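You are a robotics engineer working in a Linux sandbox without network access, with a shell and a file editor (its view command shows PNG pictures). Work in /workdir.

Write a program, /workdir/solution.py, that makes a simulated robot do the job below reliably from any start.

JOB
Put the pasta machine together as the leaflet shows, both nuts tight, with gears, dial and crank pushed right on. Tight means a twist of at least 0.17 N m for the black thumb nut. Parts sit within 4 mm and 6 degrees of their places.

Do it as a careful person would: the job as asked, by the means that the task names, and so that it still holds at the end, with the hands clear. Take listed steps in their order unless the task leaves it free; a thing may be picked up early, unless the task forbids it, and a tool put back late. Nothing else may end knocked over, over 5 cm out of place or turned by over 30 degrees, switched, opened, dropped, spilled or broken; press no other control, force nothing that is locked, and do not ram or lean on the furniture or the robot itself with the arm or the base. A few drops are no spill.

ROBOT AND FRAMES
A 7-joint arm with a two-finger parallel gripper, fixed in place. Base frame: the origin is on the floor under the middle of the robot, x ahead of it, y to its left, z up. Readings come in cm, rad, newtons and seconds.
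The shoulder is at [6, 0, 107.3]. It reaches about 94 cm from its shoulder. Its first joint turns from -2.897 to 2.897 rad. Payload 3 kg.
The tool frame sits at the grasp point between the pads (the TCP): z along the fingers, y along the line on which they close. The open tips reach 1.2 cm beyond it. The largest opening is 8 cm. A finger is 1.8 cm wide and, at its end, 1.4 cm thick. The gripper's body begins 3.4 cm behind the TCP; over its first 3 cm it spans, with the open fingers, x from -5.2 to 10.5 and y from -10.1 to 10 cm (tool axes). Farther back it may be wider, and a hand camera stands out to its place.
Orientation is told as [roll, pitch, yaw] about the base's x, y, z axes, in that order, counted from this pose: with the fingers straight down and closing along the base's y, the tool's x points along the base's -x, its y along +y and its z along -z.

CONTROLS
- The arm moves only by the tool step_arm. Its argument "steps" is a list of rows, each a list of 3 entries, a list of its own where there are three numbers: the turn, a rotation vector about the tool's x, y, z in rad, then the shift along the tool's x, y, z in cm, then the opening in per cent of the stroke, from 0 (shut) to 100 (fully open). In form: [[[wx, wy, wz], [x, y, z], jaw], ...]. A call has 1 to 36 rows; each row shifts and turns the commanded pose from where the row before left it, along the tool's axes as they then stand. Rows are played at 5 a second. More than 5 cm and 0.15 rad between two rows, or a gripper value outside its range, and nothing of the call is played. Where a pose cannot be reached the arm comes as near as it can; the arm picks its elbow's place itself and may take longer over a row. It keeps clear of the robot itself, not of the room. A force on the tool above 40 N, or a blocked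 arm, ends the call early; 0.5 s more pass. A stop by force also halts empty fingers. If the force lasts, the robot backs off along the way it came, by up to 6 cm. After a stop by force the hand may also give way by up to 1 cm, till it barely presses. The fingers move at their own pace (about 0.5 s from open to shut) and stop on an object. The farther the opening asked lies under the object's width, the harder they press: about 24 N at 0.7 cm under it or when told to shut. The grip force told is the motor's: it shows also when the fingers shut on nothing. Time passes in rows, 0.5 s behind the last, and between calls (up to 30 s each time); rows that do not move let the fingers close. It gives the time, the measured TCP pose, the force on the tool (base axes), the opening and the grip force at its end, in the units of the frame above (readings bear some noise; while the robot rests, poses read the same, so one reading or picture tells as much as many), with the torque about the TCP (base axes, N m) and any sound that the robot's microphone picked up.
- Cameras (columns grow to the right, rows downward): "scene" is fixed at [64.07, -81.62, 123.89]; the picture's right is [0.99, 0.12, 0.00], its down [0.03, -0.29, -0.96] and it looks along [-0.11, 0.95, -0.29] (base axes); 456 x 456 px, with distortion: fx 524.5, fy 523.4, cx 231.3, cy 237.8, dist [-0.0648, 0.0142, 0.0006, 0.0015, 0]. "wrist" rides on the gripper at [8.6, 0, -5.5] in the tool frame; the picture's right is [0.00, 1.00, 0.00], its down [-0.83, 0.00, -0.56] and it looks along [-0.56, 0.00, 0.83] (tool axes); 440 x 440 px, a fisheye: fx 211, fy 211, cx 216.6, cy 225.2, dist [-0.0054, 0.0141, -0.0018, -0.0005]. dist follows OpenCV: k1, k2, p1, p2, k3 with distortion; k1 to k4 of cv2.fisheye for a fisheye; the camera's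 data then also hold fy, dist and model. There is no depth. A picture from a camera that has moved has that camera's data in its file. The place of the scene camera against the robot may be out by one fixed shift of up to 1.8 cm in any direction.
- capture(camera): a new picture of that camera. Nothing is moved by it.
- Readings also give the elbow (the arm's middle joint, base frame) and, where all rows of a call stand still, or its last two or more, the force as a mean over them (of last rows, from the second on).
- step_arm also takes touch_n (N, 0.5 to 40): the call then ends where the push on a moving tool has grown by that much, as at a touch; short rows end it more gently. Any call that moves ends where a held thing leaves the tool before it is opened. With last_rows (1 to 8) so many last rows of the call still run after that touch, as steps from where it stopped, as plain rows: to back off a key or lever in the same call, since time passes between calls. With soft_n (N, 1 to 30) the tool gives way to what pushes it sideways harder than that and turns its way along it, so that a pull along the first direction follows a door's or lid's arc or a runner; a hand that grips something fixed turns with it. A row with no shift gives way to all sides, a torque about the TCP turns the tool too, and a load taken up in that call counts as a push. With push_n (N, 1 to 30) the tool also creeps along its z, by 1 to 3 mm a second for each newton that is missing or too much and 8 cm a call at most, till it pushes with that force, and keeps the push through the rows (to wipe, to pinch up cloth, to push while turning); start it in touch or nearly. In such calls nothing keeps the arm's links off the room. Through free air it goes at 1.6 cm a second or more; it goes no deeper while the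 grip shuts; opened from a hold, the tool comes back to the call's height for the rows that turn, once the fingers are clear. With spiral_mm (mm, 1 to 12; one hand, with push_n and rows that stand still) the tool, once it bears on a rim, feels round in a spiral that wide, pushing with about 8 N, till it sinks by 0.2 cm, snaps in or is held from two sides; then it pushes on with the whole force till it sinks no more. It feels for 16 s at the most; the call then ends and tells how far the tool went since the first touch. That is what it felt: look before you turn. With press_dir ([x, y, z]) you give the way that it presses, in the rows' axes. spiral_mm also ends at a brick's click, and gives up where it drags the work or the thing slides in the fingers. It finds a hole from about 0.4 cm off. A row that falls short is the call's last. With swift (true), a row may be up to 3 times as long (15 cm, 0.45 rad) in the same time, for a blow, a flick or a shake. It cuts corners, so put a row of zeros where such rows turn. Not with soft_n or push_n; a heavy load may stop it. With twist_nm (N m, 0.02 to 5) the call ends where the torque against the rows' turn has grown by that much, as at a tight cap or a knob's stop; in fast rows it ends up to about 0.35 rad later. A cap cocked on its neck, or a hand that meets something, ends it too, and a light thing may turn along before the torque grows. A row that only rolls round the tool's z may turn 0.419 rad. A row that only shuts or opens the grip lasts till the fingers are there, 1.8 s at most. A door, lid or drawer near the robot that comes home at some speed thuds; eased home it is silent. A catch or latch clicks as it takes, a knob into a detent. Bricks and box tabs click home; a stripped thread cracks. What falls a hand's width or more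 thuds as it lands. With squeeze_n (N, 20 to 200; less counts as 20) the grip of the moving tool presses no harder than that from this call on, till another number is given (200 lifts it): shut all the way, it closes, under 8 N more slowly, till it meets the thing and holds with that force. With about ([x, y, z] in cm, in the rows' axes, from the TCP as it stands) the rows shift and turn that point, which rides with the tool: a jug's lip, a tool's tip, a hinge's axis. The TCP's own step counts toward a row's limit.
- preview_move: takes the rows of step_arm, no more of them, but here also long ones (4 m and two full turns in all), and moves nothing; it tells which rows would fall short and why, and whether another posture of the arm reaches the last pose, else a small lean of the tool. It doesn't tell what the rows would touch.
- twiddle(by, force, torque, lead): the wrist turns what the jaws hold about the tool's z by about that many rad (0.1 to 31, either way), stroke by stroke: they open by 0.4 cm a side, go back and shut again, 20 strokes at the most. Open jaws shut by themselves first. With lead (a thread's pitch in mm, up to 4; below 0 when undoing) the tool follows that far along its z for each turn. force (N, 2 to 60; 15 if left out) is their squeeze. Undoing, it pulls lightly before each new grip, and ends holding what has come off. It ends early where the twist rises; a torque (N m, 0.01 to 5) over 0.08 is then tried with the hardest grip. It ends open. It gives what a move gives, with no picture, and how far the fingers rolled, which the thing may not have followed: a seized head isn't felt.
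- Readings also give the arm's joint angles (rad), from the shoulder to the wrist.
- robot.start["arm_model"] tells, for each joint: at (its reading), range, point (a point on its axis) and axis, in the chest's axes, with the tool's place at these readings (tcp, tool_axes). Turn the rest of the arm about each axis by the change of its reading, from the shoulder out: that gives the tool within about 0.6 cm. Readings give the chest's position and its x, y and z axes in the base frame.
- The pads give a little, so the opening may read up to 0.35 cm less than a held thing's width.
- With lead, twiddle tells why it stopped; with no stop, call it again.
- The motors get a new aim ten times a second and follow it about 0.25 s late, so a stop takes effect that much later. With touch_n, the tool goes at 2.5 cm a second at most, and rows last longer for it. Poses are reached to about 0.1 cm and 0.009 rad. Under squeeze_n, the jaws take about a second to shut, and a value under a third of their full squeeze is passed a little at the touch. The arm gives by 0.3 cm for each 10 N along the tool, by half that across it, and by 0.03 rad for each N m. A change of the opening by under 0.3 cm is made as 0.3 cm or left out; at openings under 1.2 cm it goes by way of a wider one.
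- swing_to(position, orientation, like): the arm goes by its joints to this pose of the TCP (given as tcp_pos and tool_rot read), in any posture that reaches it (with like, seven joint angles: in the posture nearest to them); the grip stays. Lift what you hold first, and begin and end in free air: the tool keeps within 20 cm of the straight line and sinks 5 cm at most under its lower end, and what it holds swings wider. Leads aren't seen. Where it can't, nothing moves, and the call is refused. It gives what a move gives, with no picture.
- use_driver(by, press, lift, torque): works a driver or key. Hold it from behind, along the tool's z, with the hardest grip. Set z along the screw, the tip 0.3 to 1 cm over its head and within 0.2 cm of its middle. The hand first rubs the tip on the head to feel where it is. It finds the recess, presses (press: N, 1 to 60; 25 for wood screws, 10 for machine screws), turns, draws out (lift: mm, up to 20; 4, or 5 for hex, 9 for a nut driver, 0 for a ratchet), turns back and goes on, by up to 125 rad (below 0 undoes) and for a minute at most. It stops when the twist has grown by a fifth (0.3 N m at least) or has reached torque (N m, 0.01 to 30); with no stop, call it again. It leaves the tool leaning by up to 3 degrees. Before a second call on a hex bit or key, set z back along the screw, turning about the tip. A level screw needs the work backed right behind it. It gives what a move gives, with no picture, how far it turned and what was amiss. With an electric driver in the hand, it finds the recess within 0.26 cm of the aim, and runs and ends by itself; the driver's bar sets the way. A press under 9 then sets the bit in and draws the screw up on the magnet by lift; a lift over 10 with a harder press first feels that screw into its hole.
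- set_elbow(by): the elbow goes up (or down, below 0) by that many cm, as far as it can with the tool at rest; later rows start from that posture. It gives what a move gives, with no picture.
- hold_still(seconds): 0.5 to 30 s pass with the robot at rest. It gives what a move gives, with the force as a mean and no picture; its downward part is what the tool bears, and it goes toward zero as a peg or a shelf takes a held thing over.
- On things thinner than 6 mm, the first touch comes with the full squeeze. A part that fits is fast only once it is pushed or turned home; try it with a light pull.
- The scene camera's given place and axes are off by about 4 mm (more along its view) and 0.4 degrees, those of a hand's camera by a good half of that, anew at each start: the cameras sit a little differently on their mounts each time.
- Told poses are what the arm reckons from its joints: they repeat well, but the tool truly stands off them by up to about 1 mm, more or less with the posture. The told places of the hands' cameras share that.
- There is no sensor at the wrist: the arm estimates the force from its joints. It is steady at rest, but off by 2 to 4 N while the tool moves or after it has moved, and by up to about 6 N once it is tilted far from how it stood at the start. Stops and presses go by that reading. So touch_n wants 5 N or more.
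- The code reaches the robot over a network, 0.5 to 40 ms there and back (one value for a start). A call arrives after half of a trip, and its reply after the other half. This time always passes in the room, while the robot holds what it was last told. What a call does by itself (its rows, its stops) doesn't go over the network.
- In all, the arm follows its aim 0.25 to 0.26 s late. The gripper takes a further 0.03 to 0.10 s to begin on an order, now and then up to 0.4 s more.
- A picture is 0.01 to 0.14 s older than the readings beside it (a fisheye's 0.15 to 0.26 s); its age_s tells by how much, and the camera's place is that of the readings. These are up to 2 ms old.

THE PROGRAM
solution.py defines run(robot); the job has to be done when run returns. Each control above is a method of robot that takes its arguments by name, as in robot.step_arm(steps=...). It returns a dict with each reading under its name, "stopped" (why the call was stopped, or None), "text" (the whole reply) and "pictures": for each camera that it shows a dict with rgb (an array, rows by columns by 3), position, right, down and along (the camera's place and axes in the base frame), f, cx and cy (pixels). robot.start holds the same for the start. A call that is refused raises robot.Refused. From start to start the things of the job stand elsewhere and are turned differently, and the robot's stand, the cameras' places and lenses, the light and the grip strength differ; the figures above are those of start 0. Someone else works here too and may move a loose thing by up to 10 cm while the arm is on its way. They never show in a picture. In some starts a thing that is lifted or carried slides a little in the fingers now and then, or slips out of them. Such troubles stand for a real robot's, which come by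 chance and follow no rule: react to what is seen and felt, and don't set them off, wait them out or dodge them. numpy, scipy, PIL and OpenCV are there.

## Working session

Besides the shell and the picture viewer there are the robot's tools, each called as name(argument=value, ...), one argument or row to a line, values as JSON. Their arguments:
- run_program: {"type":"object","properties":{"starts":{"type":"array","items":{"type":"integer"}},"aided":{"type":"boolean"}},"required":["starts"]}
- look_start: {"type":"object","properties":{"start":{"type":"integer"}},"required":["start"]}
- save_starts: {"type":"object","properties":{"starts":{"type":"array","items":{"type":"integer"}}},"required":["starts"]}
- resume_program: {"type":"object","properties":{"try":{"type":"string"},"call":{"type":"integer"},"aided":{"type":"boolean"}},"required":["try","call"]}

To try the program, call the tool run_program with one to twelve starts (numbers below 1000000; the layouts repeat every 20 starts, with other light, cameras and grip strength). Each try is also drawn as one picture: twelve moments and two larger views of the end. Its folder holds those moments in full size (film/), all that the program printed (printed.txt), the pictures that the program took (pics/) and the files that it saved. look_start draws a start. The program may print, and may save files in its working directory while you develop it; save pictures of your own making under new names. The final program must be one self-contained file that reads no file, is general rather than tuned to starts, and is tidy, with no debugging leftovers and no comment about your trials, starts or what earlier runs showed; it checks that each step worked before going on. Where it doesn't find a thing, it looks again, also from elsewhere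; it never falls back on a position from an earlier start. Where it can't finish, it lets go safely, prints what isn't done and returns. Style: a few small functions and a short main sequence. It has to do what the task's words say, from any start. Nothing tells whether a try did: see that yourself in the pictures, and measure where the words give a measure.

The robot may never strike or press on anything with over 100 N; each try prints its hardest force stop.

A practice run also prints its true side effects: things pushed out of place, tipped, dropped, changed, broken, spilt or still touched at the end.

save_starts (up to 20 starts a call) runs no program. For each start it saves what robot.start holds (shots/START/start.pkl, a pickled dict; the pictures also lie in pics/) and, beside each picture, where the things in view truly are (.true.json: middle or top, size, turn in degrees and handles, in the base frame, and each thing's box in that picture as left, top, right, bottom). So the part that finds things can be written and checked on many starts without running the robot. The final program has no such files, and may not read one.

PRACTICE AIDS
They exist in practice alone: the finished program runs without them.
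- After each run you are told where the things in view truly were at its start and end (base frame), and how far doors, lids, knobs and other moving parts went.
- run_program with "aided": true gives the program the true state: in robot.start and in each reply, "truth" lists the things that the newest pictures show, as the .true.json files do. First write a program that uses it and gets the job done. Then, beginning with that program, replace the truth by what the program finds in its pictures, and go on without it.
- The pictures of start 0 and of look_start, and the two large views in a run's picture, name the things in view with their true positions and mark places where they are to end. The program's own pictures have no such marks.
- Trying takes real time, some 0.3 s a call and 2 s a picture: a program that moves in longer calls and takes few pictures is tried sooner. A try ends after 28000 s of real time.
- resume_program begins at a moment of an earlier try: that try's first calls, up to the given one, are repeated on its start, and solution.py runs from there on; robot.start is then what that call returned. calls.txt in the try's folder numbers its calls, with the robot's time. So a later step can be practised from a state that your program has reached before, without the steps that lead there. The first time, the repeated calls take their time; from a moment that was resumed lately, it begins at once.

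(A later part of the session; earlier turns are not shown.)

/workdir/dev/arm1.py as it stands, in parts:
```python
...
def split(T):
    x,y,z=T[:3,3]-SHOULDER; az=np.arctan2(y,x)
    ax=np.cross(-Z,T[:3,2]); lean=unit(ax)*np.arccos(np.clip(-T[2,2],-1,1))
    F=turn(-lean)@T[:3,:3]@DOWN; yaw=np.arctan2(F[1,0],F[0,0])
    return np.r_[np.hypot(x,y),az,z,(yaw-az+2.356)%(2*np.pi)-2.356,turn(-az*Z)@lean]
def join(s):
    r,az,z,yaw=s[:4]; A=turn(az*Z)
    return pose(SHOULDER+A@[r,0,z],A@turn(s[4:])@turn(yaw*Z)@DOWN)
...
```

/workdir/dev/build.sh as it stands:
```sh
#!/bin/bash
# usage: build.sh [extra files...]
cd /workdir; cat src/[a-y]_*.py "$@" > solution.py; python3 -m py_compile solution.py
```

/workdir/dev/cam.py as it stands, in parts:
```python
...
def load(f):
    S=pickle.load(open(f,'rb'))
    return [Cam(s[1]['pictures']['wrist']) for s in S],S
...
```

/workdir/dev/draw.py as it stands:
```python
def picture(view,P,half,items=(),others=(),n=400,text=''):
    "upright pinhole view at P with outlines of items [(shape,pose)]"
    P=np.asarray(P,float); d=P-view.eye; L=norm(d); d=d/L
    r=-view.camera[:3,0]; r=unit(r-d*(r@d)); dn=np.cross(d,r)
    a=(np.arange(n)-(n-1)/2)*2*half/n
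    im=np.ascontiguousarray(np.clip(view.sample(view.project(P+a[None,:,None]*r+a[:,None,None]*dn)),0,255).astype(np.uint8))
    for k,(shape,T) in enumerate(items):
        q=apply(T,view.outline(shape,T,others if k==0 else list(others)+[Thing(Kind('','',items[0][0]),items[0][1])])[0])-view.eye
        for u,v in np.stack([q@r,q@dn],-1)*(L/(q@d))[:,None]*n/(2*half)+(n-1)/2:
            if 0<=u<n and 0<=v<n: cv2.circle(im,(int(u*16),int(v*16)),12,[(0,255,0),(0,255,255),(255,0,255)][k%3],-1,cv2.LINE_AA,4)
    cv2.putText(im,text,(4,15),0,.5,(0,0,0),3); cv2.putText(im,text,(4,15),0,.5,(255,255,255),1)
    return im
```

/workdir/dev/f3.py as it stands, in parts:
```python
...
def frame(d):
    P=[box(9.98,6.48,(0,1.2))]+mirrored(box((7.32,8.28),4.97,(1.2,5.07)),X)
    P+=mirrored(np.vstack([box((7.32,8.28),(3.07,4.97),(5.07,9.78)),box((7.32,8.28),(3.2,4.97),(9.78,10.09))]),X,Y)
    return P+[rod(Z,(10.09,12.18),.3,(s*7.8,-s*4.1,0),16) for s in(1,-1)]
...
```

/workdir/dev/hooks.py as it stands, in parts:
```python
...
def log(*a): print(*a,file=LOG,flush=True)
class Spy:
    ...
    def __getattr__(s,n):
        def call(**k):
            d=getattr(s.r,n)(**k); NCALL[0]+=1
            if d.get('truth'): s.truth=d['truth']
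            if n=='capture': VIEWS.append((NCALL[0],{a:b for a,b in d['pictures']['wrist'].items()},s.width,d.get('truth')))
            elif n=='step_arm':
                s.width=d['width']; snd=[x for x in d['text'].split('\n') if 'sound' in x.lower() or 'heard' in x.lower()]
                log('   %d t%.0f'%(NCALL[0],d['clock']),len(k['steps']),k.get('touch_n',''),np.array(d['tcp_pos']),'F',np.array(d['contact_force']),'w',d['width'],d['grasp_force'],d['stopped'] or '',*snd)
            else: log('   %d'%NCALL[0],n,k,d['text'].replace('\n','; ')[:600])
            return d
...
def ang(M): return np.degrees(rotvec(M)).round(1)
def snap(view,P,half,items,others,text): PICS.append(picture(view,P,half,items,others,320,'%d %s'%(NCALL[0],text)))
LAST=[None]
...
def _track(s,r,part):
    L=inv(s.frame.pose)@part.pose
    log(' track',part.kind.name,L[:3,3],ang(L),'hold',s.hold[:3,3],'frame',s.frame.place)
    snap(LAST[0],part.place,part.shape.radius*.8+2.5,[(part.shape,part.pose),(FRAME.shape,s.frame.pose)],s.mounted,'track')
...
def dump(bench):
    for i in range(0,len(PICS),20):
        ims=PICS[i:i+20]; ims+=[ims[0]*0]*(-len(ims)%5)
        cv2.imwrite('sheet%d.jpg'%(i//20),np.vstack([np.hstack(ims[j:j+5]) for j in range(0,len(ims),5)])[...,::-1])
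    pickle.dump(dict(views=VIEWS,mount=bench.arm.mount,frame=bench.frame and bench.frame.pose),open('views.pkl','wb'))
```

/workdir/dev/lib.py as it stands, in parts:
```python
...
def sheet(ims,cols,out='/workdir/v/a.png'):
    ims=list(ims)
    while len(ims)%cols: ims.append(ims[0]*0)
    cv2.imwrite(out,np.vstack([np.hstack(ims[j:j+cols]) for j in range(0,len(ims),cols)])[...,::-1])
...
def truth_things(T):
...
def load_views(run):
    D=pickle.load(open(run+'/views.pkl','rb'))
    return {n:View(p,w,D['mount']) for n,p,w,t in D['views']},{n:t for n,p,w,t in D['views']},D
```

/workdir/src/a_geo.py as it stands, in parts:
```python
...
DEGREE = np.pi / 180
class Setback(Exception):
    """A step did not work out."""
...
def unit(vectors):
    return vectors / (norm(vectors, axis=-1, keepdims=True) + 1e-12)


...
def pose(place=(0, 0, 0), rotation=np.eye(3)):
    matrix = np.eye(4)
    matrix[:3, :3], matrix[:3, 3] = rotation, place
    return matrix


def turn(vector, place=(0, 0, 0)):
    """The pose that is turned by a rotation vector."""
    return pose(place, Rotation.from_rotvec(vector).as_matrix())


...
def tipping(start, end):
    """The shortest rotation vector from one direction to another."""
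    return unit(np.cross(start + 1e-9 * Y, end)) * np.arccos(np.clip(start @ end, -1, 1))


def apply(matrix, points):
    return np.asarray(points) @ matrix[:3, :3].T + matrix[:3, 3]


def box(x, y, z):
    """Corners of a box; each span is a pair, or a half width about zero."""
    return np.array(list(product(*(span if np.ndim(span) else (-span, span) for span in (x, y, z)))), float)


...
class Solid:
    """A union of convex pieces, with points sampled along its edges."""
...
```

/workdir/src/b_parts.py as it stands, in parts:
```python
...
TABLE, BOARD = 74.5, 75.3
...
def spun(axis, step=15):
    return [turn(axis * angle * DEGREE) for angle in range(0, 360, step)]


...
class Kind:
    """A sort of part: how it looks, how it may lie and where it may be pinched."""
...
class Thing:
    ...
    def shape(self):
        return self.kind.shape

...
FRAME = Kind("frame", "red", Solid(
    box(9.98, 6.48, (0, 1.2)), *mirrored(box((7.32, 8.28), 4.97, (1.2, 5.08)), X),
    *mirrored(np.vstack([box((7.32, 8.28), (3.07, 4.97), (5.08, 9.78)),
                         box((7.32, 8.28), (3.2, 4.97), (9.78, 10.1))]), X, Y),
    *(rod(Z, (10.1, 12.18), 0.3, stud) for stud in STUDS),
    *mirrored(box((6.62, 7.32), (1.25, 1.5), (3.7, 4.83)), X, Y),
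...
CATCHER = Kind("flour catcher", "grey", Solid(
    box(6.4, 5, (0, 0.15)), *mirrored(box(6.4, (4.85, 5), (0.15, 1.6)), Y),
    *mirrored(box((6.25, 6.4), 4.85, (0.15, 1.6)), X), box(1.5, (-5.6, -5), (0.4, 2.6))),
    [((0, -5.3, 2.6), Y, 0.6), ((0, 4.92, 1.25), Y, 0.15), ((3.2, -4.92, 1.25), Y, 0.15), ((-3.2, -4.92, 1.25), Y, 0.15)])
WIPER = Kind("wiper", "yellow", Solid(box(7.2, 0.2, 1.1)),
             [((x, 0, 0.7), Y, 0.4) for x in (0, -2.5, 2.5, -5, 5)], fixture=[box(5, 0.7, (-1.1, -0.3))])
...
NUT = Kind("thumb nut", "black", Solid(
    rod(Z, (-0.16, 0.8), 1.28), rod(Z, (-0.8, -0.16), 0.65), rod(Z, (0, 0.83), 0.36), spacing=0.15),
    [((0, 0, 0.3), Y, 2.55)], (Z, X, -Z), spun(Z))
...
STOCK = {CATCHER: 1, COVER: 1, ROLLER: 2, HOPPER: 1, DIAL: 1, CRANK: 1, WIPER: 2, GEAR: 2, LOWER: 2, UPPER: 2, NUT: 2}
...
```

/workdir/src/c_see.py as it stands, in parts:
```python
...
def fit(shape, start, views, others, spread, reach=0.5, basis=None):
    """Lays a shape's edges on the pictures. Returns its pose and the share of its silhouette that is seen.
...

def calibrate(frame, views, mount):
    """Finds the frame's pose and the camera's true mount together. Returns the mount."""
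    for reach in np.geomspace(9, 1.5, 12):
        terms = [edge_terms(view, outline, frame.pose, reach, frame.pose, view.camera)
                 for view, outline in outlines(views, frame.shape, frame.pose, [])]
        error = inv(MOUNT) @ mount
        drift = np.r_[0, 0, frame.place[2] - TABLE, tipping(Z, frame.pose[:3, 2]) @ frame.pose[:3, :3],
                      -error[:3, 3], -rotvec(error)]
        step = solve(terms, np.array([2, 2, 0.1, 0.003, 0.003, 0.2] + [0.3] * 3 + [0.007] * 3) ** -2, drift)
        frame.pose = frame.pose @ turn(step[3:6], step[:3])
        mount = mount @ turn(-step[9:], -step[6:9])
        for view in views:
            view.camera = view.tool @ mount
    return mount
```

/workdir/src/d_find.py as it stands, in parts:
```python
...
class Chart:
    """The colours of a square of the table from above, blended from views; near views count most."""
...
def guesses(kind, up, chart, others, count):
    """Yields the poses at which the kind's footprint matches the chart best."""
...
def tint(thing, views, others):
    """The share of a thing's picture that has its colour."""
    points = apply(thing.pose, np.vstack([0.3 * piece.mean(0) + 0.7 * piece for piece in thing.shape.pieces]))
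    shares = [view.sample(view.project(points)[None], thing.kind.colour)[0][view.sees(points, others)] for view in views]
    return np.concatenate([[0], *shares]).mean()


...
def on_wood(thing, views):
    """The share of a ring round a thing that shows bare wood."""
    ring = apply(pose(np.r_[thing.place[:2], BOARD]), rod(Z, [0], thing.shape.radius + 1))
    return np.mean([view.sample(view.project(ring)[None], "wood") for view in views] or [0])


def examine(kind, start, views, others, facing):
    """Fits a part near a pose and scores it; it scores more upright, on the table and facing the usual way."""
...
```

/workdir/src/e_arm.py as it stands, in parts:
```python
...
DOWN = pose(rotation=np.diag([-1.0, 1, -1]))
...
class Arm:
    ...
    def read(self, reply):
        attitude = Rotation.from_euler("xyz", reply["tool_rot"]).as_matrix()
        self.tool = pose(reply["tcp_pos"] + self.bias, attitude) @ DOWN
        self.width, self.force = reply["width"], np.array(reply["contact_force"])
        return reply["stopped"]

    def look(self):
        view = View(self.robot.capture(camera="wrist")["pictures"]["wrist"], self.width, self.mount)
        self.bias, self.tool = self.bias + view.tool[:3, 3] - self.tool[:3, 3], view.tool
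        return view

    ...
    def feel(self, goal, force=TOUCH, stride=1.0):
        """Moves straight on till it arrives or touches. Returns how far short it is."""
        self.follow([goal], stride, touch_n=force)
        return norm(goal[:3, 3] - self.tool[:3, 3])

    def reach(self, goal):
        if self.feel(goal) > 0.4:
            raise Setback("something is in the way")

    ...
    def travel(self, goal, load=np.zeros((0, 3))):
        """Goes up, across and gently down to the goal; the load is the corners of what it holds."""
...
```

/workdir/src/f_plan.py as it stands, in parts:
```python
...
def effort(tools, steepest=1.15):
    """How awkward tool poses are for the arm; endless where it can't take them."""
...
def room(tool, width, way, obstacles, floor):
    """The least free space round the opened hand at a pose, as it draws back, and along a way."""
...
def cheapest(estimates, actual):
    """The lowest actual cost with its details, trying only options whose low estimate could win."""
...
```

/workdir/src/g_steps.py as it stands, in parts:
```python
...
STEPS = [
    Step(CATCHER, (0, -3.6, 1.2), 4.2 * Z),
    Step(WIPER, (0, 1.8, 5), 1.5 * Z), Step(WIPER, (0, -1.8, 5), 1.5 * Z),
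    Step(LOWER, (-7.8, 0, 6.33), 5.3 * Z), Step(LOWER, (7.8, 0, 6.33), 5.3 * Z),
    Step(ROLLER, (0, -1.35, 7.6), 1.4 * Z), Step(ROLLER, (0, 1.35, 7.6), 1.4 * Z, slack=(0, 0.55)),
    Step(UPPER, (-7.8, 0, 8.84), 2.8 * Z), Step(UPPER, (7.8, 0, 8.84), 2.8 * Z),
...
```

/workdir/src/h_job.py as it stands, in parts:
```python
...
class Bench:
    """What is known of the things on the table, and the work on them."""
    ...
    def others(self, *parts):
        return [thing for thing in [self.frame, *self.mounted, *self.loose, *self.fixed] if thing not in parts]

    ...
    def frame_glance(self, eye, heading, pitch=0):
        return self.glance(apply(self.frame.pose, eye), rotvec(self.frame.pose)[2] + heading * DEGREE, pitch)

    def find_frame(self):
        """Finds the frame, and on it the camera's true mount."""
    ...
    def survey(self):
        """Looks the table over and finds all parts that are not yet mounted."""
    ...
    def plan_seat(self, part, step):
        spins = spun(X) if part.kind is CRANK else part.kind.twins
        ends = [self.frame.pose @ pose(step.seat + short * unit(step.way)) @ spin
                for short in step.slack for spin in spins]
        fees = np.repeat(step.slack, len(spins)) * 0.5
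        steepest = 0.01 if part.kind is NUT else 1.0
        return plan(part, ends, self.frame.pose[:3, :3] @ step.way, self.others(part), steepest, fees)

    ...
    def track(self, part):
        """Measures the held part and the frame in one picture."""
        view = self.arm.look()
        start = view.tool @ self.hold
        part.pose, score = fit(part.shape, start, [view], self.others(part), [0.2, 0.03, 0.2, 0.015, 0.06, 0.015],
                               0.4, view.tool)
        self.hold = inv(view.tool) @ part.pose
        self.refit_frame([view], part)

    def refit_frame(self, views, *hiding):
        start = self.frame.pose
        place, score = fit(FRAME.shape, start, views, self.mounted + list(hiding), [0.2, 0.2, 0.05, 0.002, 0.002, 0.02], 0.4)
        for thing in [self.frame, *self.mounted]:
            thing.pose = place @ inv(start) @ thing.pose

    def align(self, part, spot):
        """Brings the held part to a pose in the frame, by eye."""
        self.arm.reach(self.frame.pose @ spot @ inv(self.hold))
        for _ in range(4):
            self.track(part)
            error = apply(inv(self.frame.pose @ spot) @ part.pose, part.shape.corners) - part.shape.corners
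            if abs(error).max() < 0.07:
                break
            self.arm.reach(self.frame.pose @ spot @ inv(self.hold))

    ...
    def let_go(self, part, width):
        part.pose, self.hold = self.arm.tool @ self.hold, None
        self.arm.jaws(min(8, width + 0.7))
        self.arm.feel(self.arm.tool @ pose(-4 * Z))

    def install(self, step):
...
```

View /workdir/v/a.png

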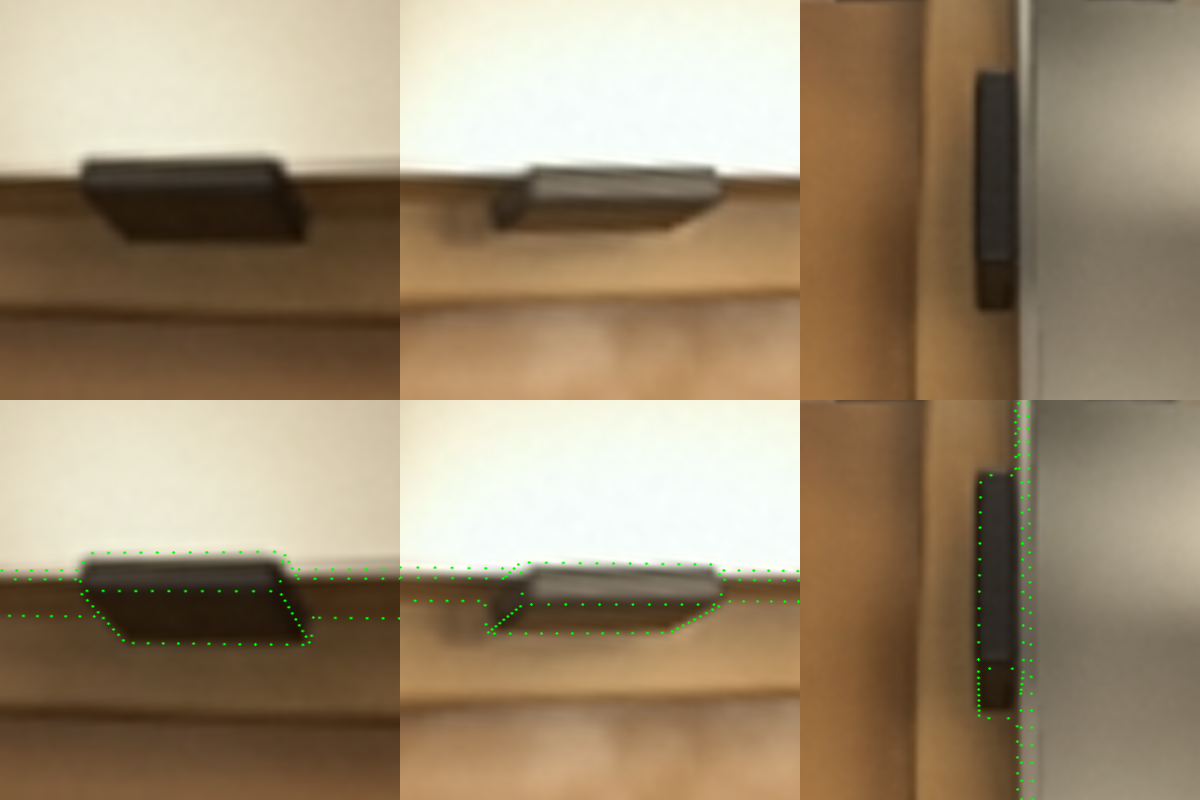

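```bash
cd /workdir; head -5 runs/011_start23/calls.txt | cut -c1-200; tail -3 runs/011_start23/calls.txt | cut -c1-200; cat runs/011_start23/printed.txt | cut -c1-300 | head -20; python3 - <<'E'
import pickle
D=pickle.load(open('runs/011_start23/views.pkl','rb'))
seen={}
for n,p,w,t in D['views']:
    for x in t or []: seen[(x['name'],tuple(x['centre']))]=x
for x in seen.values(): print(x)
E
cat start0/pics/*.true.json 2>/dev/null | head -c 600; ls start0/pics shots | head -30
```

```text
1 0.0 s capture
2 6.3 s step_arm
3 6.3 s capture
4 8.7 s step_arm
5 8.7 s capture
39 103.8 s step_arm
40 105.0 s step_arm
41 106.7 s step_arm
          ~~~~~~~~~^^^^^^
  File "solution.py", line 885, in install
    self.take(part, plan, views)
    ~~~~~~~~~^^^^^^^^^^^^^^^^^^^
  File "solution.py", line 834, in take
    raise Setback(f"the {part.kind.name} is not in the fingers")
<run_path>.Setback: the flour catcher is not in the fingers

{'name': 'pasta machine frame', 'centre': [51.8, 31.6, 80.6], 'size': [20.0, 13.0, 12.2], 'yaw': -45.0, 'tilt': 0, 'foot_top_z': [74.5, 86.7]}
{'name': 'lower bearing', 'centre': [27.2, 49.9, 76.5], 'size': [1.7, 7.2, 2.5], 'yaw': -37.0, 'tilt': 0, 'foot_top_z': [75.3, 77.8]}
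{'name': 'upper bearing', 'centre': [12.2, 56.2, 76.5], 'size': [1.7, 7.2, 2.5], 'yaw': -24.0, 'tilt': 0, 'foot_top_z': [75.3, 77.8]}
{'name': 'roller wiper', 'centre': [36.1, 65.1, 76.4], 'size': [14.4, 0.4, 2.2], 'yaw': -37.0, 'tilt': 0, 'foot_top_z': [75.3, 77.5]}
{'name': 'pasta roller', 'centre': [80.7, 16.0, 76.9], 'size': [2.5, 2.5, 22.0], 'yaw': -141.0, 'tilt': 90, 'foot_top_z': [75.7, 78.2]}
{'name': 'brass gear', 'centre': [62.3, 11.3, 76.9], 'size': [2.6, 2.6, 2.2], 'yaw': 124.0, 'tilt': 90, 'foot_top_z': [75.6, 78.2]}
{'name': 'lower bearing', 'centre': [31.6, 46.6, 76.5], 'size': [1.7, 7.2, 2.5], 'yaw': -37.0, 'tilt': 0, 'foot_top_z': [75.3, 77.8]}
{'name': 'upper bearing', 'centre': [33.4, 57.4, 76.5], 'size': [1.7, 7.2, 2.5], 'yaw': -43.0, 'tilt': 0, 'foot_top_z': [75.3, 77.8]}
{'name': 'roller wiper', 'centre': [39.2, 69.1, 76.4], 'size': [14.4, 0.4, 2.2], 'yaw': -37.0, 'tilt': 0, 'foot_top_z': [75.3, 77.5]}
{'name': 'pasta roller', 'centre': [85.4, 19.7, 76.9], 'size': [2.5, 2.5, 22.0], 'yaw': -141.0, 'tilt': 90, 'foot_top_z': [75.7, 78.2]}
{'name': 'brass gear', 'centre': [65.9, 6.5, 76.9], 'size': [2.6, 2.6, 2.2], 'yaw': 124.0, 'tilt': 90, 'foot_top_z': [75.6, 78.2]}
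{'name': 'thickness dial', 'centre': [20.4, 53.1, 77.2], 'size': [3.2, 3.2, 2.8], 'yaw': 146.0, 'tilt': 90, 'foot_top_z': [75.6, 78.8]}
{'name': 'pasta crank', 'centre': [24.5, 61.9, 76.9], 'size': [6.4, 1.6, 7.8], 'yaw': -127.0, 'tilt': 90, 'foot_top_z': [76.1, 77.7]}
{'name': 'roller cover', 'centre': [72.7, 12.5, 76.4], 'size': [17.6, 10.2, 0.6], 'yaw': -53.0, 'tilt': 0, 'foot_top_z': [76.1, 76.7]}
{'name': 'feed hopper', 'centre': [70.4, 40.7, 77.2], 'size': [11.0, 4.8, 3.8], 'yaw': -45.0, 'tilt': 0, 'foot_top_z': [75.3, 79.1]}
{'name': 'flour catcher', 'centre': [58.7, 52.3, 76.6], 'size': [12.8, 10.6, 2.6], 'yaw': -45.0, 'tilt': 0, 'foot_top_z': [75.3, 77.9]}
shots:
0
1
10
11
12
13
14
15
16
17
18
19
2
3
4
5
6
7
8
9

start0/pics:
000_scene.json
000_scene.png
000_wrist.json
000_wrist.png
```

```bash
cd /workdir; python3 - <<'E'
import re
p='src/b_parts.py'; s=open(p).read()
s=s.replace("[((0, -5.3, 2.6), Y, 0.6), (","[((0, -5.22, 1.5), Y, 0.75), (")
open(p,'w').write(s)
p='src/f_plan.py'; s=open(p).read()
s+='''def pusher(point, direction, gap, obstacles):
    """The best pose of the nearly shut hand whose tips touch a point from a direction, or None."""
    tips = box(0.9, gap / 2 + 1.4, [1.2])
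    slant, side = tipping(-Z, direction), unit(np.cross(direction, Z + 0.01 * X))
    level = turn(Z * np.arctan2(side[1], side[0]))
    tools = []
    for share, sway, roll in product((0, 0.17, 0.33, 0.5, 0.67), (0, -0.3, 0.3), spun(Z, 90)):
        tool = turn(slant * share) @ turn(np.cross(side, Z) * sway) @ level @ roll @ DOWN
        corners = apply(tool, tips)
        leading = corners[corners @ direction > (corners @ direction).max() - 0.01].mean(0)
        tools.append(pose(point - leading + 0.4 * (tool[:3, 2] - direction * (tool[:3, 2] @ direction))) @ tool)
    efforts = effort(np.array(tools))

    def actual(number):
        free = room(tools[number], gap - 0.6, -2 * direction, obstacles, TABLE)
        return efforts[number] + (0.05 / free if free > 0.07 else np.inf), tools[number]

    choice = cheapest(efforts, actual)
    return choice[1] if choice[0] < np.inf else None


'''
open(p,'w').write(s)
p='src/h_job.py'; s=open(p).read()
s+='''
    def push(self, part, point, direction, travel, force, gap=0.0):
        """Pushes on a point of a part with the finger tips. Returns how far they went past the point."""
        arm = self.arm
        tool = pusher(point, direction, gap, self.others(part))
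        if tool is None:
            raise Setback(f"there is no room to push the {part.kind.name}")
        arm.opening = gap
        start = pose(-1.2 * direction) @ tool
        arm.travel(start @ pose(-3 * Z))
        arm.reach(start)
        short = arm.feel(pose(travel * direction) @ tool, force, 0.3)
        arm.feel(pose(-1.5 * direction) @ arm.tool)
        return travel - short

    def tighten(self):
        for _ in range(6):
            reply = self.robot.twiddle(by=31, torque=0.3, lead=1.0)
            self.arm.read(reply)
            if reply["stopped"]:
                break
'''
open(p,'w').write(s)
E
cat >> dev/hooks.py <<'E'
ALLK={k.name:k for k in [FRAME,*STOCK]}
def checkpoint(b,tag):
    b.arm.read(b.robot.hold_still(seconds=0.5))
    enc=lambda t:(t.kind.name,t.pose,None if t.kind.name in ALLK else t.shape.pieces)
    STATES[tag]=dict(call=NCALL[0],frame=b.frame.pose,mounted=[enc(t) for t in b.mounted],loose=[enc(t) for t in b.loose],fixed=[enc(t) for t in b.fixed],mount=b.arm.mount,bias=b.arm.bias,opening=b.arm.opening)
    pickle.dump(STATES,open('states.pkl','wb')); log('CHECKPOINT',tag,NCALL[0])
STATES={}
def restore(b,S):
    dec=lambda e:Thing(ALLK[e[0]] if e[2] is None else Kind(e[0],'',Solid(*e[2],spacing=.5)),e[1])
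    b.frame=Thing(FRAME,S['frame']); b.mounted,b.loose,b.fixed=([dec(e) for e in S[k]] for k in ('mounted','loose','fixed'))
    b.arm.mount,b.arm.bias,b.arm.opening=S['mount'],S['bias'],S['opening']; b.arm.read(b.robot.start); NCALL[0]=S['call']
def truth(b,name):
    T=b.robot.truth or []; f=[t for t in T if t['name']=='pasta machine frame']
    if not f: return ''
    F=turn(Z*f[0]['yaw']*DEGREE,f[0]['centre'])@pose((0,0,-6.1))
    if F[:3,0]@b.frame.pose[:3,0]<0: F=F@turn(Z*np.pi)
    return 'TRUE frame %s %s | '%(f[0]['centre'][:2],f[0]['yaw'])+'; '.join('%s y%.0f t%s'%(apply(inv(F),t['centre']).round(2),t['yaw']-f[0]['yaw'],t['tilt']) for t in T if name.split()[-1] in t['name'] and norm(apply(inv(F),t['centre']))<19)
E
python3 - <<'E'
p='/workdir/dev/hooks.py'; s=open(p).read()
s=s.replace("            else: log('   %d'%NCALL[0],n,k,","            elif n=='hold_still': s.width=d['width']\n            else: s.width=d.get('width',s.width); log('   %d'%NCALL[0],n,k,")
open(p,'w').write(s)
E
cat > dev/resume.sh <<'E'
#!/bin/bash
# usage: resume.sh rundir tag extra... : builds with a restored state
cd /workdir; python3 - "$1" "$2" <<'P' > dev/_state.py
import pickle,sys,base64
S=pickle.load(open(sys.argv[1]+'/states.pkl','rb'))[int(sys.argv[2])]
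print("import base64\nRESUME=(%s,pickle.loads(base64.b64decode(%r)))"%(sys.argv[2],base64.b64encode(pickle.dumps(S))))
print('call',S['call'],file=sys.stderr)
P
shift 2; dev/build.sh dev/draw.py dev/hooks.py dev/_state.py "$@"
E
chmod +x dev/resume.sh
cat > dev/x2.py <<'E'
def check(b,part,tag):
    view=b.arm.look(); b.refit_frame([view],part)
    part.pose,sc=fit(part.shape,part.pose,[view],b.others(part),[.2]*3+[.03]*3); L=inv(b.frame.pose)@part.pose; log(' '+tag,L[:3,3],ang(L),round(sc,2),truth(b,part.kind.name))
    snap(LAST[0],part.place,part.shape.radius*.8+2.5,[(part.shape,part.pose)],b.others(part),tag)
def run(robot):
    b=Bench(Spy(robot)); first=0
    try:
        if 'RESUME' in globals(): first=RESUME[0]; restore(b,RESUME[1])
        else: b.find_frame(); b.survey()
        for i,step in list(enumerate(STEPS))[first:]:
            checkpoint(b,i); log('STEP',step.kind.name)
            part,pl,left=b.install(step); log(' left',left)
            if step.kind is NUT:
                b.tighten(); b.hold=inv(b.arm.tool)@b.frame.pose@pose(step.seat)
            b.let_go(part,pl.grip.width); b.loose.remove(part); b.mounted.append(part)
            check(b,part,'done')
            F=b.frame.pose
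            if step.kind is CATCHER:
                went=b.push(part,apply(part.pose,(0,-5.6,1.6)),F[:3,1],4.3,8); log(' pushed',went)
                part.pose=pose(went*F[:3,1])@part.pose; b.frame_glance((0,-12,22),90); check(b,part,'pushed')
    except Exception: log(traceback.format_exc()[-600:]); print(traceback.format_exc()[-100:])
    dump(b)
E
dev/build.sh dev/draw.py dev/hooks.py dev/x2.py
```

```text
(no output)
```

run_program(
  starts=[23],
  aided=true,
)

```text
start 23: the program ran to its end; ended at 166 s after 70 calls; force stops 0; side effects: none; picture: runs/012_start23/film.png
truly, at the start (base frame, cm): pasta machine frame middle [51.8, 31.6, 80.6], turned -45.0 degrees; lower bearing middle [27.2, 49.9, 76.5], turned -37.0 degrees; upper bearing middle [12.2, 56.2, 76.5], turned -24.0 degrees; roller wiper middle [36.1, 65.1, 76.4], turned -37.0 degrees; pasta roller middle [80.7, 16.0, 76.9], turned -141.0 degrees; brass gear middle [62.3, 11.3, 76.9], turned 124.0 degrees; lower bearing middle [31.6, 46.6, 76.5], turned -37.0 degrees; upper bearing middle [33.4, 57.4, 76.5], turned -43.0 degrees; roller wiper middle [39.2, 69.1, 76.4], turned -37.0 degrees; pasta roller middle [85.4, 19.7, 76.9], turned -141.0 degrees; brass gear middle [65.9, 6.5, 76.9], turned 124.0 degrees; thickness dial middle [20.4, 53.1, 77.2], turned 146.0 degrees; pasta crank middle [24.5, 61.9, 76.9], turned -127.0 degrees; roller cover middle [72.7, 12.5, 76.4], turned -53.0 degrees; feed hopper middle [70.4, 40.7, 77.2], turned -45.0 degrees; flour catcher middle [58.7, 52.3, 76.6], turned -45.0 degrees
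truly, at the end (base frame, cm): pasta machine frame middle [52.1, 32.0, 80.6], turned -45.0 degrees; lower bearing middle [27.2, 49.9, 76.5], turned -37.0 degrees; upper bearing middle [12.2, 56.2, 76.5], turned -24.0 degrees; roller wiper middle [36.1, 65.1, 76.4], turned -37.0 degrees; pasta roller middle [80.7, 16.0, 76.9], turned -141.0 degrees; brass gear middle [62.3, 11.3, 76.9], turned 124.0 degrees; lower bearing middle [31.6, 46.6, 76.5], turned -37.0 degrees; upper bearing middle [33.4, 57.4, 76.5], turned -43.0 degrees; roller wiper middle [39.2, 69.1, 76.4], turned -37.0 degrees; pasta roller middle [85.4, 19.7, 76.9], turned -141.0 degrees; brass gear middle [65.9, 6.5, 76.9], turned 124.0 degrees; thickness dial middle [20.4, 53.1, 77.2], turned 146.0 degrees; pasta crank middle [24.5, 61.9, 76.9], turned -127.0 degrees; roller cover middle [72.7, 12.5, 76.4], turned -53.0 degrees; feed hopper middle [70.4, 40.7, 77.2], turned -45.0 degrees; flour catcher middle [51.8, 31.6, 77.0], turned -45.0 degrees
back(f"the {part.kind.name} is not where it was")
<run_path>.Setback: the wiper is not where it was
```

```bash
cd /workdir; sed -n '/STEP/,$p' runs/012_start23/log.txt | cut -c1-220
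```

```text
STEP flour catcher
   33 t90 19  [60.64 44.47 91.47] F [ 1.4 -0.7  0.6] w 8.0 0.0 
   35 t92 8  [53.77 56.53 91.39] F [ 1.4 -0.2 -1.5] w 8.0 0.0 
 locate flour catcher [58.91 52.65 75.1 ] tilt 0.0
 plan flour catcher w 0.75 tcp in part [-0.08 -5.22  1.79] picktilt 15 room 0.42 lean [-15.   0.] cam [1. 0.] end [ 0.  -3.6  1.2]
   37 t99 19  [54.51 49.67 91.46] F [ 0.5 -0.2  0.8] w 1.6 0.1 
   38 t104 13 8 [54.48 49.74 80.75] F [ 2.3  0.1 -1.8] w 1.6 0.2 
   40 t107 6 8 [55.12 49.12 77.72] F [ 3.4 -2.1  0.8] w 1.6 0.1 
   41 t108 3 8 [55.14 48.99 77.09] F [ 0.3 -2.3  6.7] w 1.64 0.1 
   42 t110 5  [55.18 49.02 77.1 ] F [ 2.5 -2.6  4.4] w 0.88 31.3 
   43 t111 5  [55.12 48.94 79.91] F [ 2.6 -2.1 -2.7] w 0.88 31.0 
   44 t115 15  [45.62 25.46 91.47] F [ 2.6 -1.1 -0.6] w 0.88 30.9 
   45 t118 10 8 [45.45 25.52 83.93] F [ 2.1 -1.4 -2.9] w 0.88 31.3 
 track flour catcher [-0.21 -3.58  7.6 ] [-0.   0.6  0.6] hold [-0.51 -5.24  1.83] frame [51.7  31.77 74.51]
   47 t120 5 8 [45.56 25.41 81.68] F [ 1.7 -1.2 -0.4] w 0.88 31.2 
 track flour catcher [ 0.02 -3.57  5.28] [-0.3  0.3 -0. ] hold [-0.53 -5.25  1.9 ] frame [51.71 31.75 74.51]
   49 t122 3 8 [45.56 25.41 81.8 ] F [ 3.4 -2.2 -1.6] w 0.88 30.7 
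 track flour catcher [ 0.05 -3.53  5.37] [-0.2 -0.3  0.1] hold [-0.53 -5.25  1.9 ] frame [51.67 31.72 74.53]
   51 t123 3 8 [45.47 25.35 81.85] F [ 3.3 -0.8 -2.6] w 0.88 31.2 
 track flour catcher [ 0.01 -3.62  5.42] [-0.1  0.1  0.1] hold [-0.53 -5.26  1.91] frame [51.68 31.73 74.55]
   53 t127 17 10 [45.42 25.48 77.6 ] F [ 2.8  0.1 -0.8] w 0.88 31.0 
 left 0.10586610370516039
   54 t129 5  [45.42 25.48 77.6 ] F [ 2.6 -0.2  0. ] w 1.48 0.1 
   55 t131 7 8 [44.61 26.18 81.41] F [ 2.5 -0.5 -0.9] w 1.48 0.1 
 done [-0.04 -3.61  1.03] [1.  0.7 0.1] 0.57 TRUE frame [51.8, 31.6] -45.0 | [ 0.   -3.96  2.5 ] y0 t0
   57 t139 36  [43.64 23.97 91.86] F [ 3.   0.  -0.3] w 0.0 24.0 
   58 t142 11  [43.42 23.41 91.84] F [2.6 0.6 0.5] w 0.0 24.0 
   59 t147 14 8 [43.38 23.19 80.78] F [ 3.1 -2.2  0.3] w 0.0 24.1 
   60 t149 5 8 [43.48 23.27 77.8 ] F [ 2.1 -0.5 -0.1] w 0.0 24.1 
   61 t154 21 8 [46.93 26.82 77.82] F [ 2.2 -1.1 -0.7] w 0.0 23.9 stopped in row 20: the force on the tool changed by as much as was asked; the commanded pose now lies on the row's line, as far along as the tool got
   62 t155 4 8 [45.87 25.8  77.75] F [1.4 0.2 0.5] w 0.0 24.5 
 pushed 3.7669390014134265
   63 t160 19  [49.3  29.25 91.09] F [ 3.3 -1.1 -1.3] w 8.0 0.2 
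 pushed [0.01 0.13 1.09] [-0.5  0.3  0.4] 0.64 TRUE frame [52.1, 32.0] -45.0 | [ 0.07 -0.49  2.5 ] y0 t0
CHECKPOINT 1 66
STEP wiper
   67 t164 15  [43.55 62.11 91.46] F [ 4.1 -0.8  0.1] w 8.0 0.0 
   69 t166 8  [32.27 69.18 91.47] F [ 2.9  0.2 -0.6] w 8.0 0.1 
Traceback (most recent call last):
  File "solution.py", line 1021, in run
    part,pl,left=b.install(step); log(' left',left)
                 ~~~~~~~~~^^^^^^
  File "solution.py", line 904, in install
    views = self.locate(part)
  File "solution.py", line 966, in g
    r=f(self,*a,**k); after(self,r,*a,**k); return r
  File "solution.py", line 832, in locate
    raise Setback(f"the {part.kind.name} is not where it was")
<run_path>.Setback: the wiper is not where it was
```

View /workdir/runs/012_start23/sheet0.jpg

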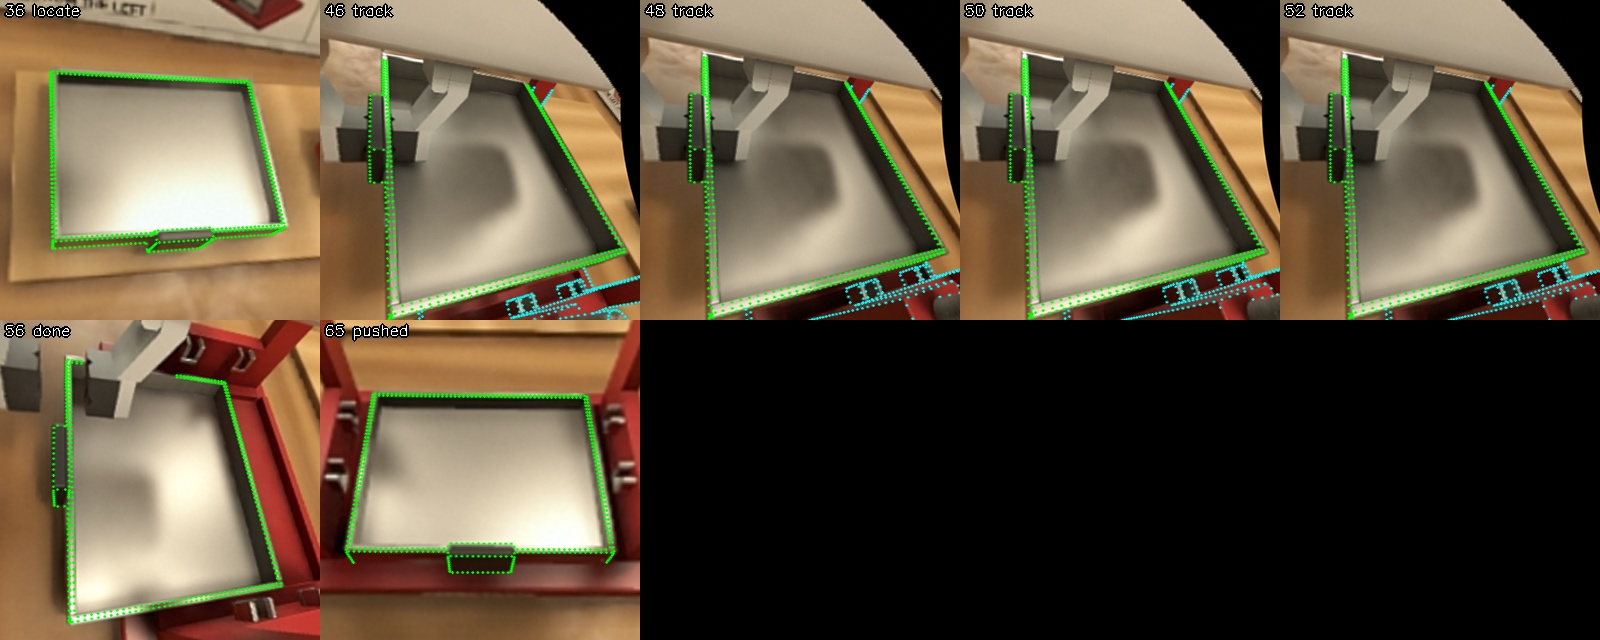

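```bash
cd /workdir; cat > dev/u1.py <<'E'
exec(open('/workdir/dev/lib.py').read())
V,T,D=load_views('runs/012_start23')
print(list(V))
tt=truth_things(T[64]) if 64 in T else truth_things(T[65])
v=V[max(n for n in V if n<=65)]
c=[t for t in tt if t.kind is CATCHER][0]; f=[t for t in tt if t.kind is FRAME][0]
F,s=fit(f.shape,f.pose,[v],[c],[.5,.5,.05,.002,.002,.03]); print(F[:3,3],f.place,s,D['frame'][:3,3])
f.pose=F
P,s=fit(c.shape,c.pose,[v],[f],[.5,.5,.05,.002,.002,.03]); print(P[:3,3],c.place,s,(inv(F)@P)[:3,3])
h=apply(F,(0,0,1.5))
sheet([picture(v,h,11,[],n=600),picture(v,h,11,[(c.shape,P),(f.shape,F)],n=600)],2)
E
OMP_NUM_THREADS=1 python3 dev/u1.py
```

```text
[1, 3, 5, 7, 9, 11, 13, 15, 17, 19, 21, 23, 25, 27, 29, 31, 34, 36, 39, 46, 48, 50, 52, 56, 64, 65, 68, 70]
[52.047 32.048 74.527] [52.1 32.  74.5] 0.7844032949766406 [51.899 31.934 74.493]
[52.    31.862 75.7  ] [52.012 31.812 75.7  ] 0.6006484852393186 [ 0.097 -0.164  1.173]
```

View /workdir/v/a.png

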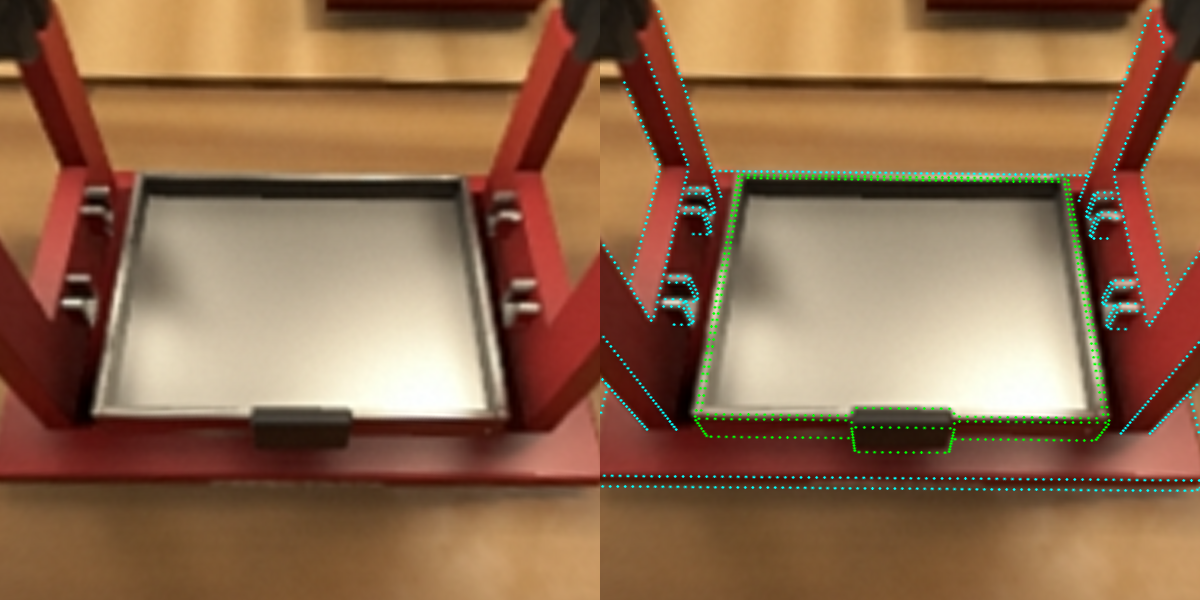

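```bash
cd /workdir; python3 - <<'E'
p='src/c_see.py'; s=open(p).read()
s=s.replace('''def calibrate(''','''def refit(thing, views, others, spread, basis=None):
    """Follows a thing that may have slid: fits it from poses all round its last one, while that helps."""
    basis = pose(thing.place) if basis is None else basis
    sizes = np.array(spread) * ([1] * 3 + [thing.shape.radius] * 3)
    moves = [sign * 2 * move for move in np.diag(spread)[sizes > 0.1] for sign in (1, -1)]
    thing.pose, thing.score = fit(thing.shape, thing.pose, views, others, spread, 0.3, basis)
    for _ in range(4):
        starts = [basis @ turn(move[3:], move[:3]) @ inv(basis) @ thing.pose for move in moves]
        place, score = max((fit(thing.shape, start, views, others, spread, 0.3, basis) for start in starts),
                           key=lambda result: result[1])
        if score < thing.score + 0.03:
            break
        thing.pose, thing.score = place, score


def calibrate(''')
open(p,'w').write(s)
p='src/h_job.py'; s=open(p).read()
s=s.replace("[self.frame, *self.mounted, *self.loose, *self.fixed] if","[self.frame, *self.mounted, *self.loose] if")
s=s.replace("step.way, self.others(part), steepest","step.way, self.others(part) + self.fixed, steepest")
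a=s.index("        start = view.tool @ self.hold\n"); b=s.index("    def align(")
s=s[:a]+'''        part.pose = view.tool @ self.hold
        refit(part, [view], self.others(part), [0.2, 0.03, 0.2, 0.012, 0.06, 0.012], view.tool)
        self.hold = inv(view.tool) @ part.pose
        self.refit_frame([view], part)

    def refit_frame(self, views, *hiding):
        before = self.frame.pose
        refit(self.frame, views, self.mounted + list(hiding), [0.2, 0.2, 0.05, 0.002, 0.002, 0.015])
        for part in self.mounted:
            part.pose = self.frame.pose @ inv(before) @ part.pose

'''+s[b:]
s=s.replace('''        tool = pusher(point, direction, gap, self.others(part))
''','''        tool = pusher(point + travel * direction, direction, gap, self.others(part) + self.fixed)
''').replace('''        arm.opening = gap
        start = pose(-1.2 * direction) @ tool
''','''        arm.opening = gap
        start = pose(-(travel + 1.2) * direction) @ tool
''').replace("arm.feel(pose(travel * direction) @ tool, force, 0.3)","arm.feel(tool, force, 0.3)")
open(p,'w').write(s)
p='dev/x2.py'; s=open(p).read()
s=s.replace("F[:3,1],4.3,8)","F[:3,1],0.1-(inv(F)@part.pose)[1,3],8)")
s=s.replace("part.pose,sc=fit(part.shape,part.pose,[view],b.others(part),[.2]*3+[.03]*3);","refit(part,[view],b.others(part),[.2]*3+[.03]*3); sc=part.score;")
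open(p,'w').write(s)
p='dev/hooks.py'; s=open(p).read()
s=s.replace("'frame',s.frame.place)","'frame',s.frame.place,'sc %.2f %.2f'%(part.score,s.frame.score))")
s=s.replace("d['stopped'] or '',*snd)","(d['stopped'] or '')[:70],*snd)")
open(p,'w').write(s)
E
dev/resume.sh runs/012_start23 1 dev/x2.py
```

```text
call 66
```

resume_program(
  try="runs/012_start23",
  call=66,
  aided=true,
)

```text
start 23: the program ran to its end; ended at 168 s after 5 calls; force stops 0; side effects: none; picture: runs/013_start23/film.png
truly, at the start (base frame, cm): pasta machine frame middle [51.8, 31.6, 80.6], turned -45.0 degrees; lower bearing middle [27.2, 49.9, 76.5], turned -37.0 degrees; upper bearing middle [12.2, 56.2, 76.5], turned -24.0 degrees; roller wiper middle [36.1, 65.1, 76.4], turned -37.0 degrees; pasta roller middle [80.7, 16.0, 76.9], turned -141.0 degrees; brass gear middle [62.3, 11.3, 76.9], turned 124.0 degrees; lower bearing middle [31.6, 46.6, 76.5], turned -37.0 degrees; upper bearing middle [33.4, 57.4, 76.5], turned -43.0 degrees; roller wiper middle [39.2, 69.1, 76.4], turned -37.0 degrees; pasta roller middle [85.4, 19.7, 76.9], turned -141.0 degrees; brass gear middle [65.9, 6.5, 76.9], turned 124.0 degrees; thickness dial middle [20.4, 53.1, 77.2], turned 146.0 degrees; pasta crank middle [24.5, 61.9, 76.9], turned -127.0 degrees; roller cover middle [72.7, 12.5, 76.4], turned -53.0 degrees; feed hopper middle [70.4, 40.7, 77.2], turned -45.0 degrees; flour catcher middle [58.7, 52.3, 76.6], turned -45.0 degrees
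truly, at the end (base frame, cm): pasta machine frame middle [52.1, 32.0, 80.6], turned -45.0 degrees; lower bearing middle [27.2, 49.9, 76.5], turned -37.0 degrees; upper bearing middle [12.2, 56.2, 76.5], turned -24.0 degrees; roller wiper middle [36.1, 65.1, 76.4], turned -37.0 degrees; pasta roller middle [80.7, 16.0, 76.9], turned -141.0 degrees; brass gear middle [62.3, 11.3, 76.9], turned 124.0 degrees; lower bearing middle [31.6, 46.6, 76.5], turned -37.0 degrees; upper bearing middle [33.4, 57.4, 76.5], turned -43.0 degrees; roller wiper middle [39.2, 69.1, 76.4], turned -37.0 degrees; pasta roller middle [85.4, 19.7, 76.9], turned -141.0 degrees; brass gear middle [65.9, 6.5, 76.9], turned 124.0 degrees; thickness dial middle [20.4, 53.1, 77.2], turned 146.0 degrees; pasta crank middle [24.5, 61.9, 76.9], turned -127.0 degrees; roller cover middle [72.7, 12.5, 76.4], turned -53.0 degrees; feed hopper middle [70.4, 40.7, 77.2], turned -45.0 degrees; flour catcher middle [51.8, 31.6, 77.0], turned -45.0 degrees
back(f"the {part.kind.name} is not where it was")
<run_path>.Setback: the wiper is not where it was
```

```bash
cd /workdir; cat runs/013_start23/log.txt | cut -c1-200 | head; cat runs/013_start23/calls.txt | tail -3; cat >> dev/lib.py <<'E'
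ALLK={k.name:k for k in [FRAME,*STOCK]}
def load_state(run,tag):
    S=pickle.load(open(run+'/states.pkl','rb'))[tag]
    dec=lambda e:Thing(ALLK[e[0]] if e[2] is None else Kind(e[0],'',Solid(*e[2],spacing=.5)),e[1])
    b=Bench.__new__(Bench); b.frame=Thing(FRAME,S['frame']); b.mounted,b.loose,b.fixed=([dec(e) for e in S[k]] for k in ('mounted','loose','fixed'))
    return b
E
cat > dev/u1.py <<'E'
exec(open('/workdir/dev/lib.py').read())
V,T,D=load_views('runs/013_start23'); b=load_state('runs/013_start23',1)
vs=list(V.values())
w=[p for p in b.loose if p.kind is WIPER]; print([p.place for p in w])
part=w[0]; ch=Chart(vs,part.place,12+part.shape.radius)
for st in guesses(WIPER,Z,ch,b.others(part),3):
    for s in st:
        t=examine(WIPER,s,vs,b.others(part),b.frame.pose[:3,0]); print(s[:3,3],t.place,round(t.score,2))
t=examine(WIPER,part.pose,vs,b.others(part),b.frame.pose[:3,0]); print(t.place,t.score,tint(t,vs,[]),on_wood(t,vs))
y=ch['yellow']; y=cv2.resize(np.clip(y*255,0,255).astype(np.uint8),(400,400))
sheet([picture(v,part.place,10,[(part.shape,part.pose)],n=400) for v in vs]+[np.dstack([y]*3)],3)
E
OMP_NUM_THREADS=1 python3 dev/u1.py
```

```text
CHECKPOINT 1 67
STEP wiper
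   68 t165 15  [43.61 62.14 91.46] F [ 2.8  0.6 -0.3] w 8.0 0.1 
   70 t168 8  [32.2  69.18 91.45] F [ 3.  -0.1  0.5] w 8.0 0.0 
Traceback (most recent call last):
  File "solution.py", line 1037, in run
    part,pl,left=b.install(step); log(' left',left)
                 ~~~~~~~~~^^^^^^
  File "solution.py", line 918, in install
    views = self.locate(part)
69 165.3 s capture
70 167.5 s step_arm
71 167.5 s capture
[array([39.094, 69.225, 76.22 ]), array([36.047, 65.13 , 76.209])]
[36.058 65.189 75.8  ] [36.087 65.08  76.023] 0.49
[36.058 65.189 76.8  ] [36.105 64.995 76.764] 0.54
[36.058 65.189 75.8  ] [36.091 65.083 76.021] 0.63
[36.058 65.189 76.8  ] [36.106 64.997 76.755] 0.62
[39.308 69.189 75.8  ] [39.199 69.174 75.983] 0.61
[39.308 69.189 76.8  ] [39.222 69.236 76.464] 0.47
[39.308 69.189 75.8  ] [39.199 69.174 75.983] 0.68
[39.308 69.189 76.8  ] [39.222 69.236 76.462] 0.55
[34.058 66.689 75.8  ] [34.093 66.736 75.861] -0.03
[34.058 66.689 76.8  ] [34.011 66.485 76.924] 0.19
[34.058 66.689 75.8  ] [34.094 66.736 75.858] 0.05
[34.058 66.689 76.8  ] [34.001 66.488 76.936] 0.26
[39.139 69.116 76.394] 0.8032676071376341 0.7032501616734353 0.92337316
```

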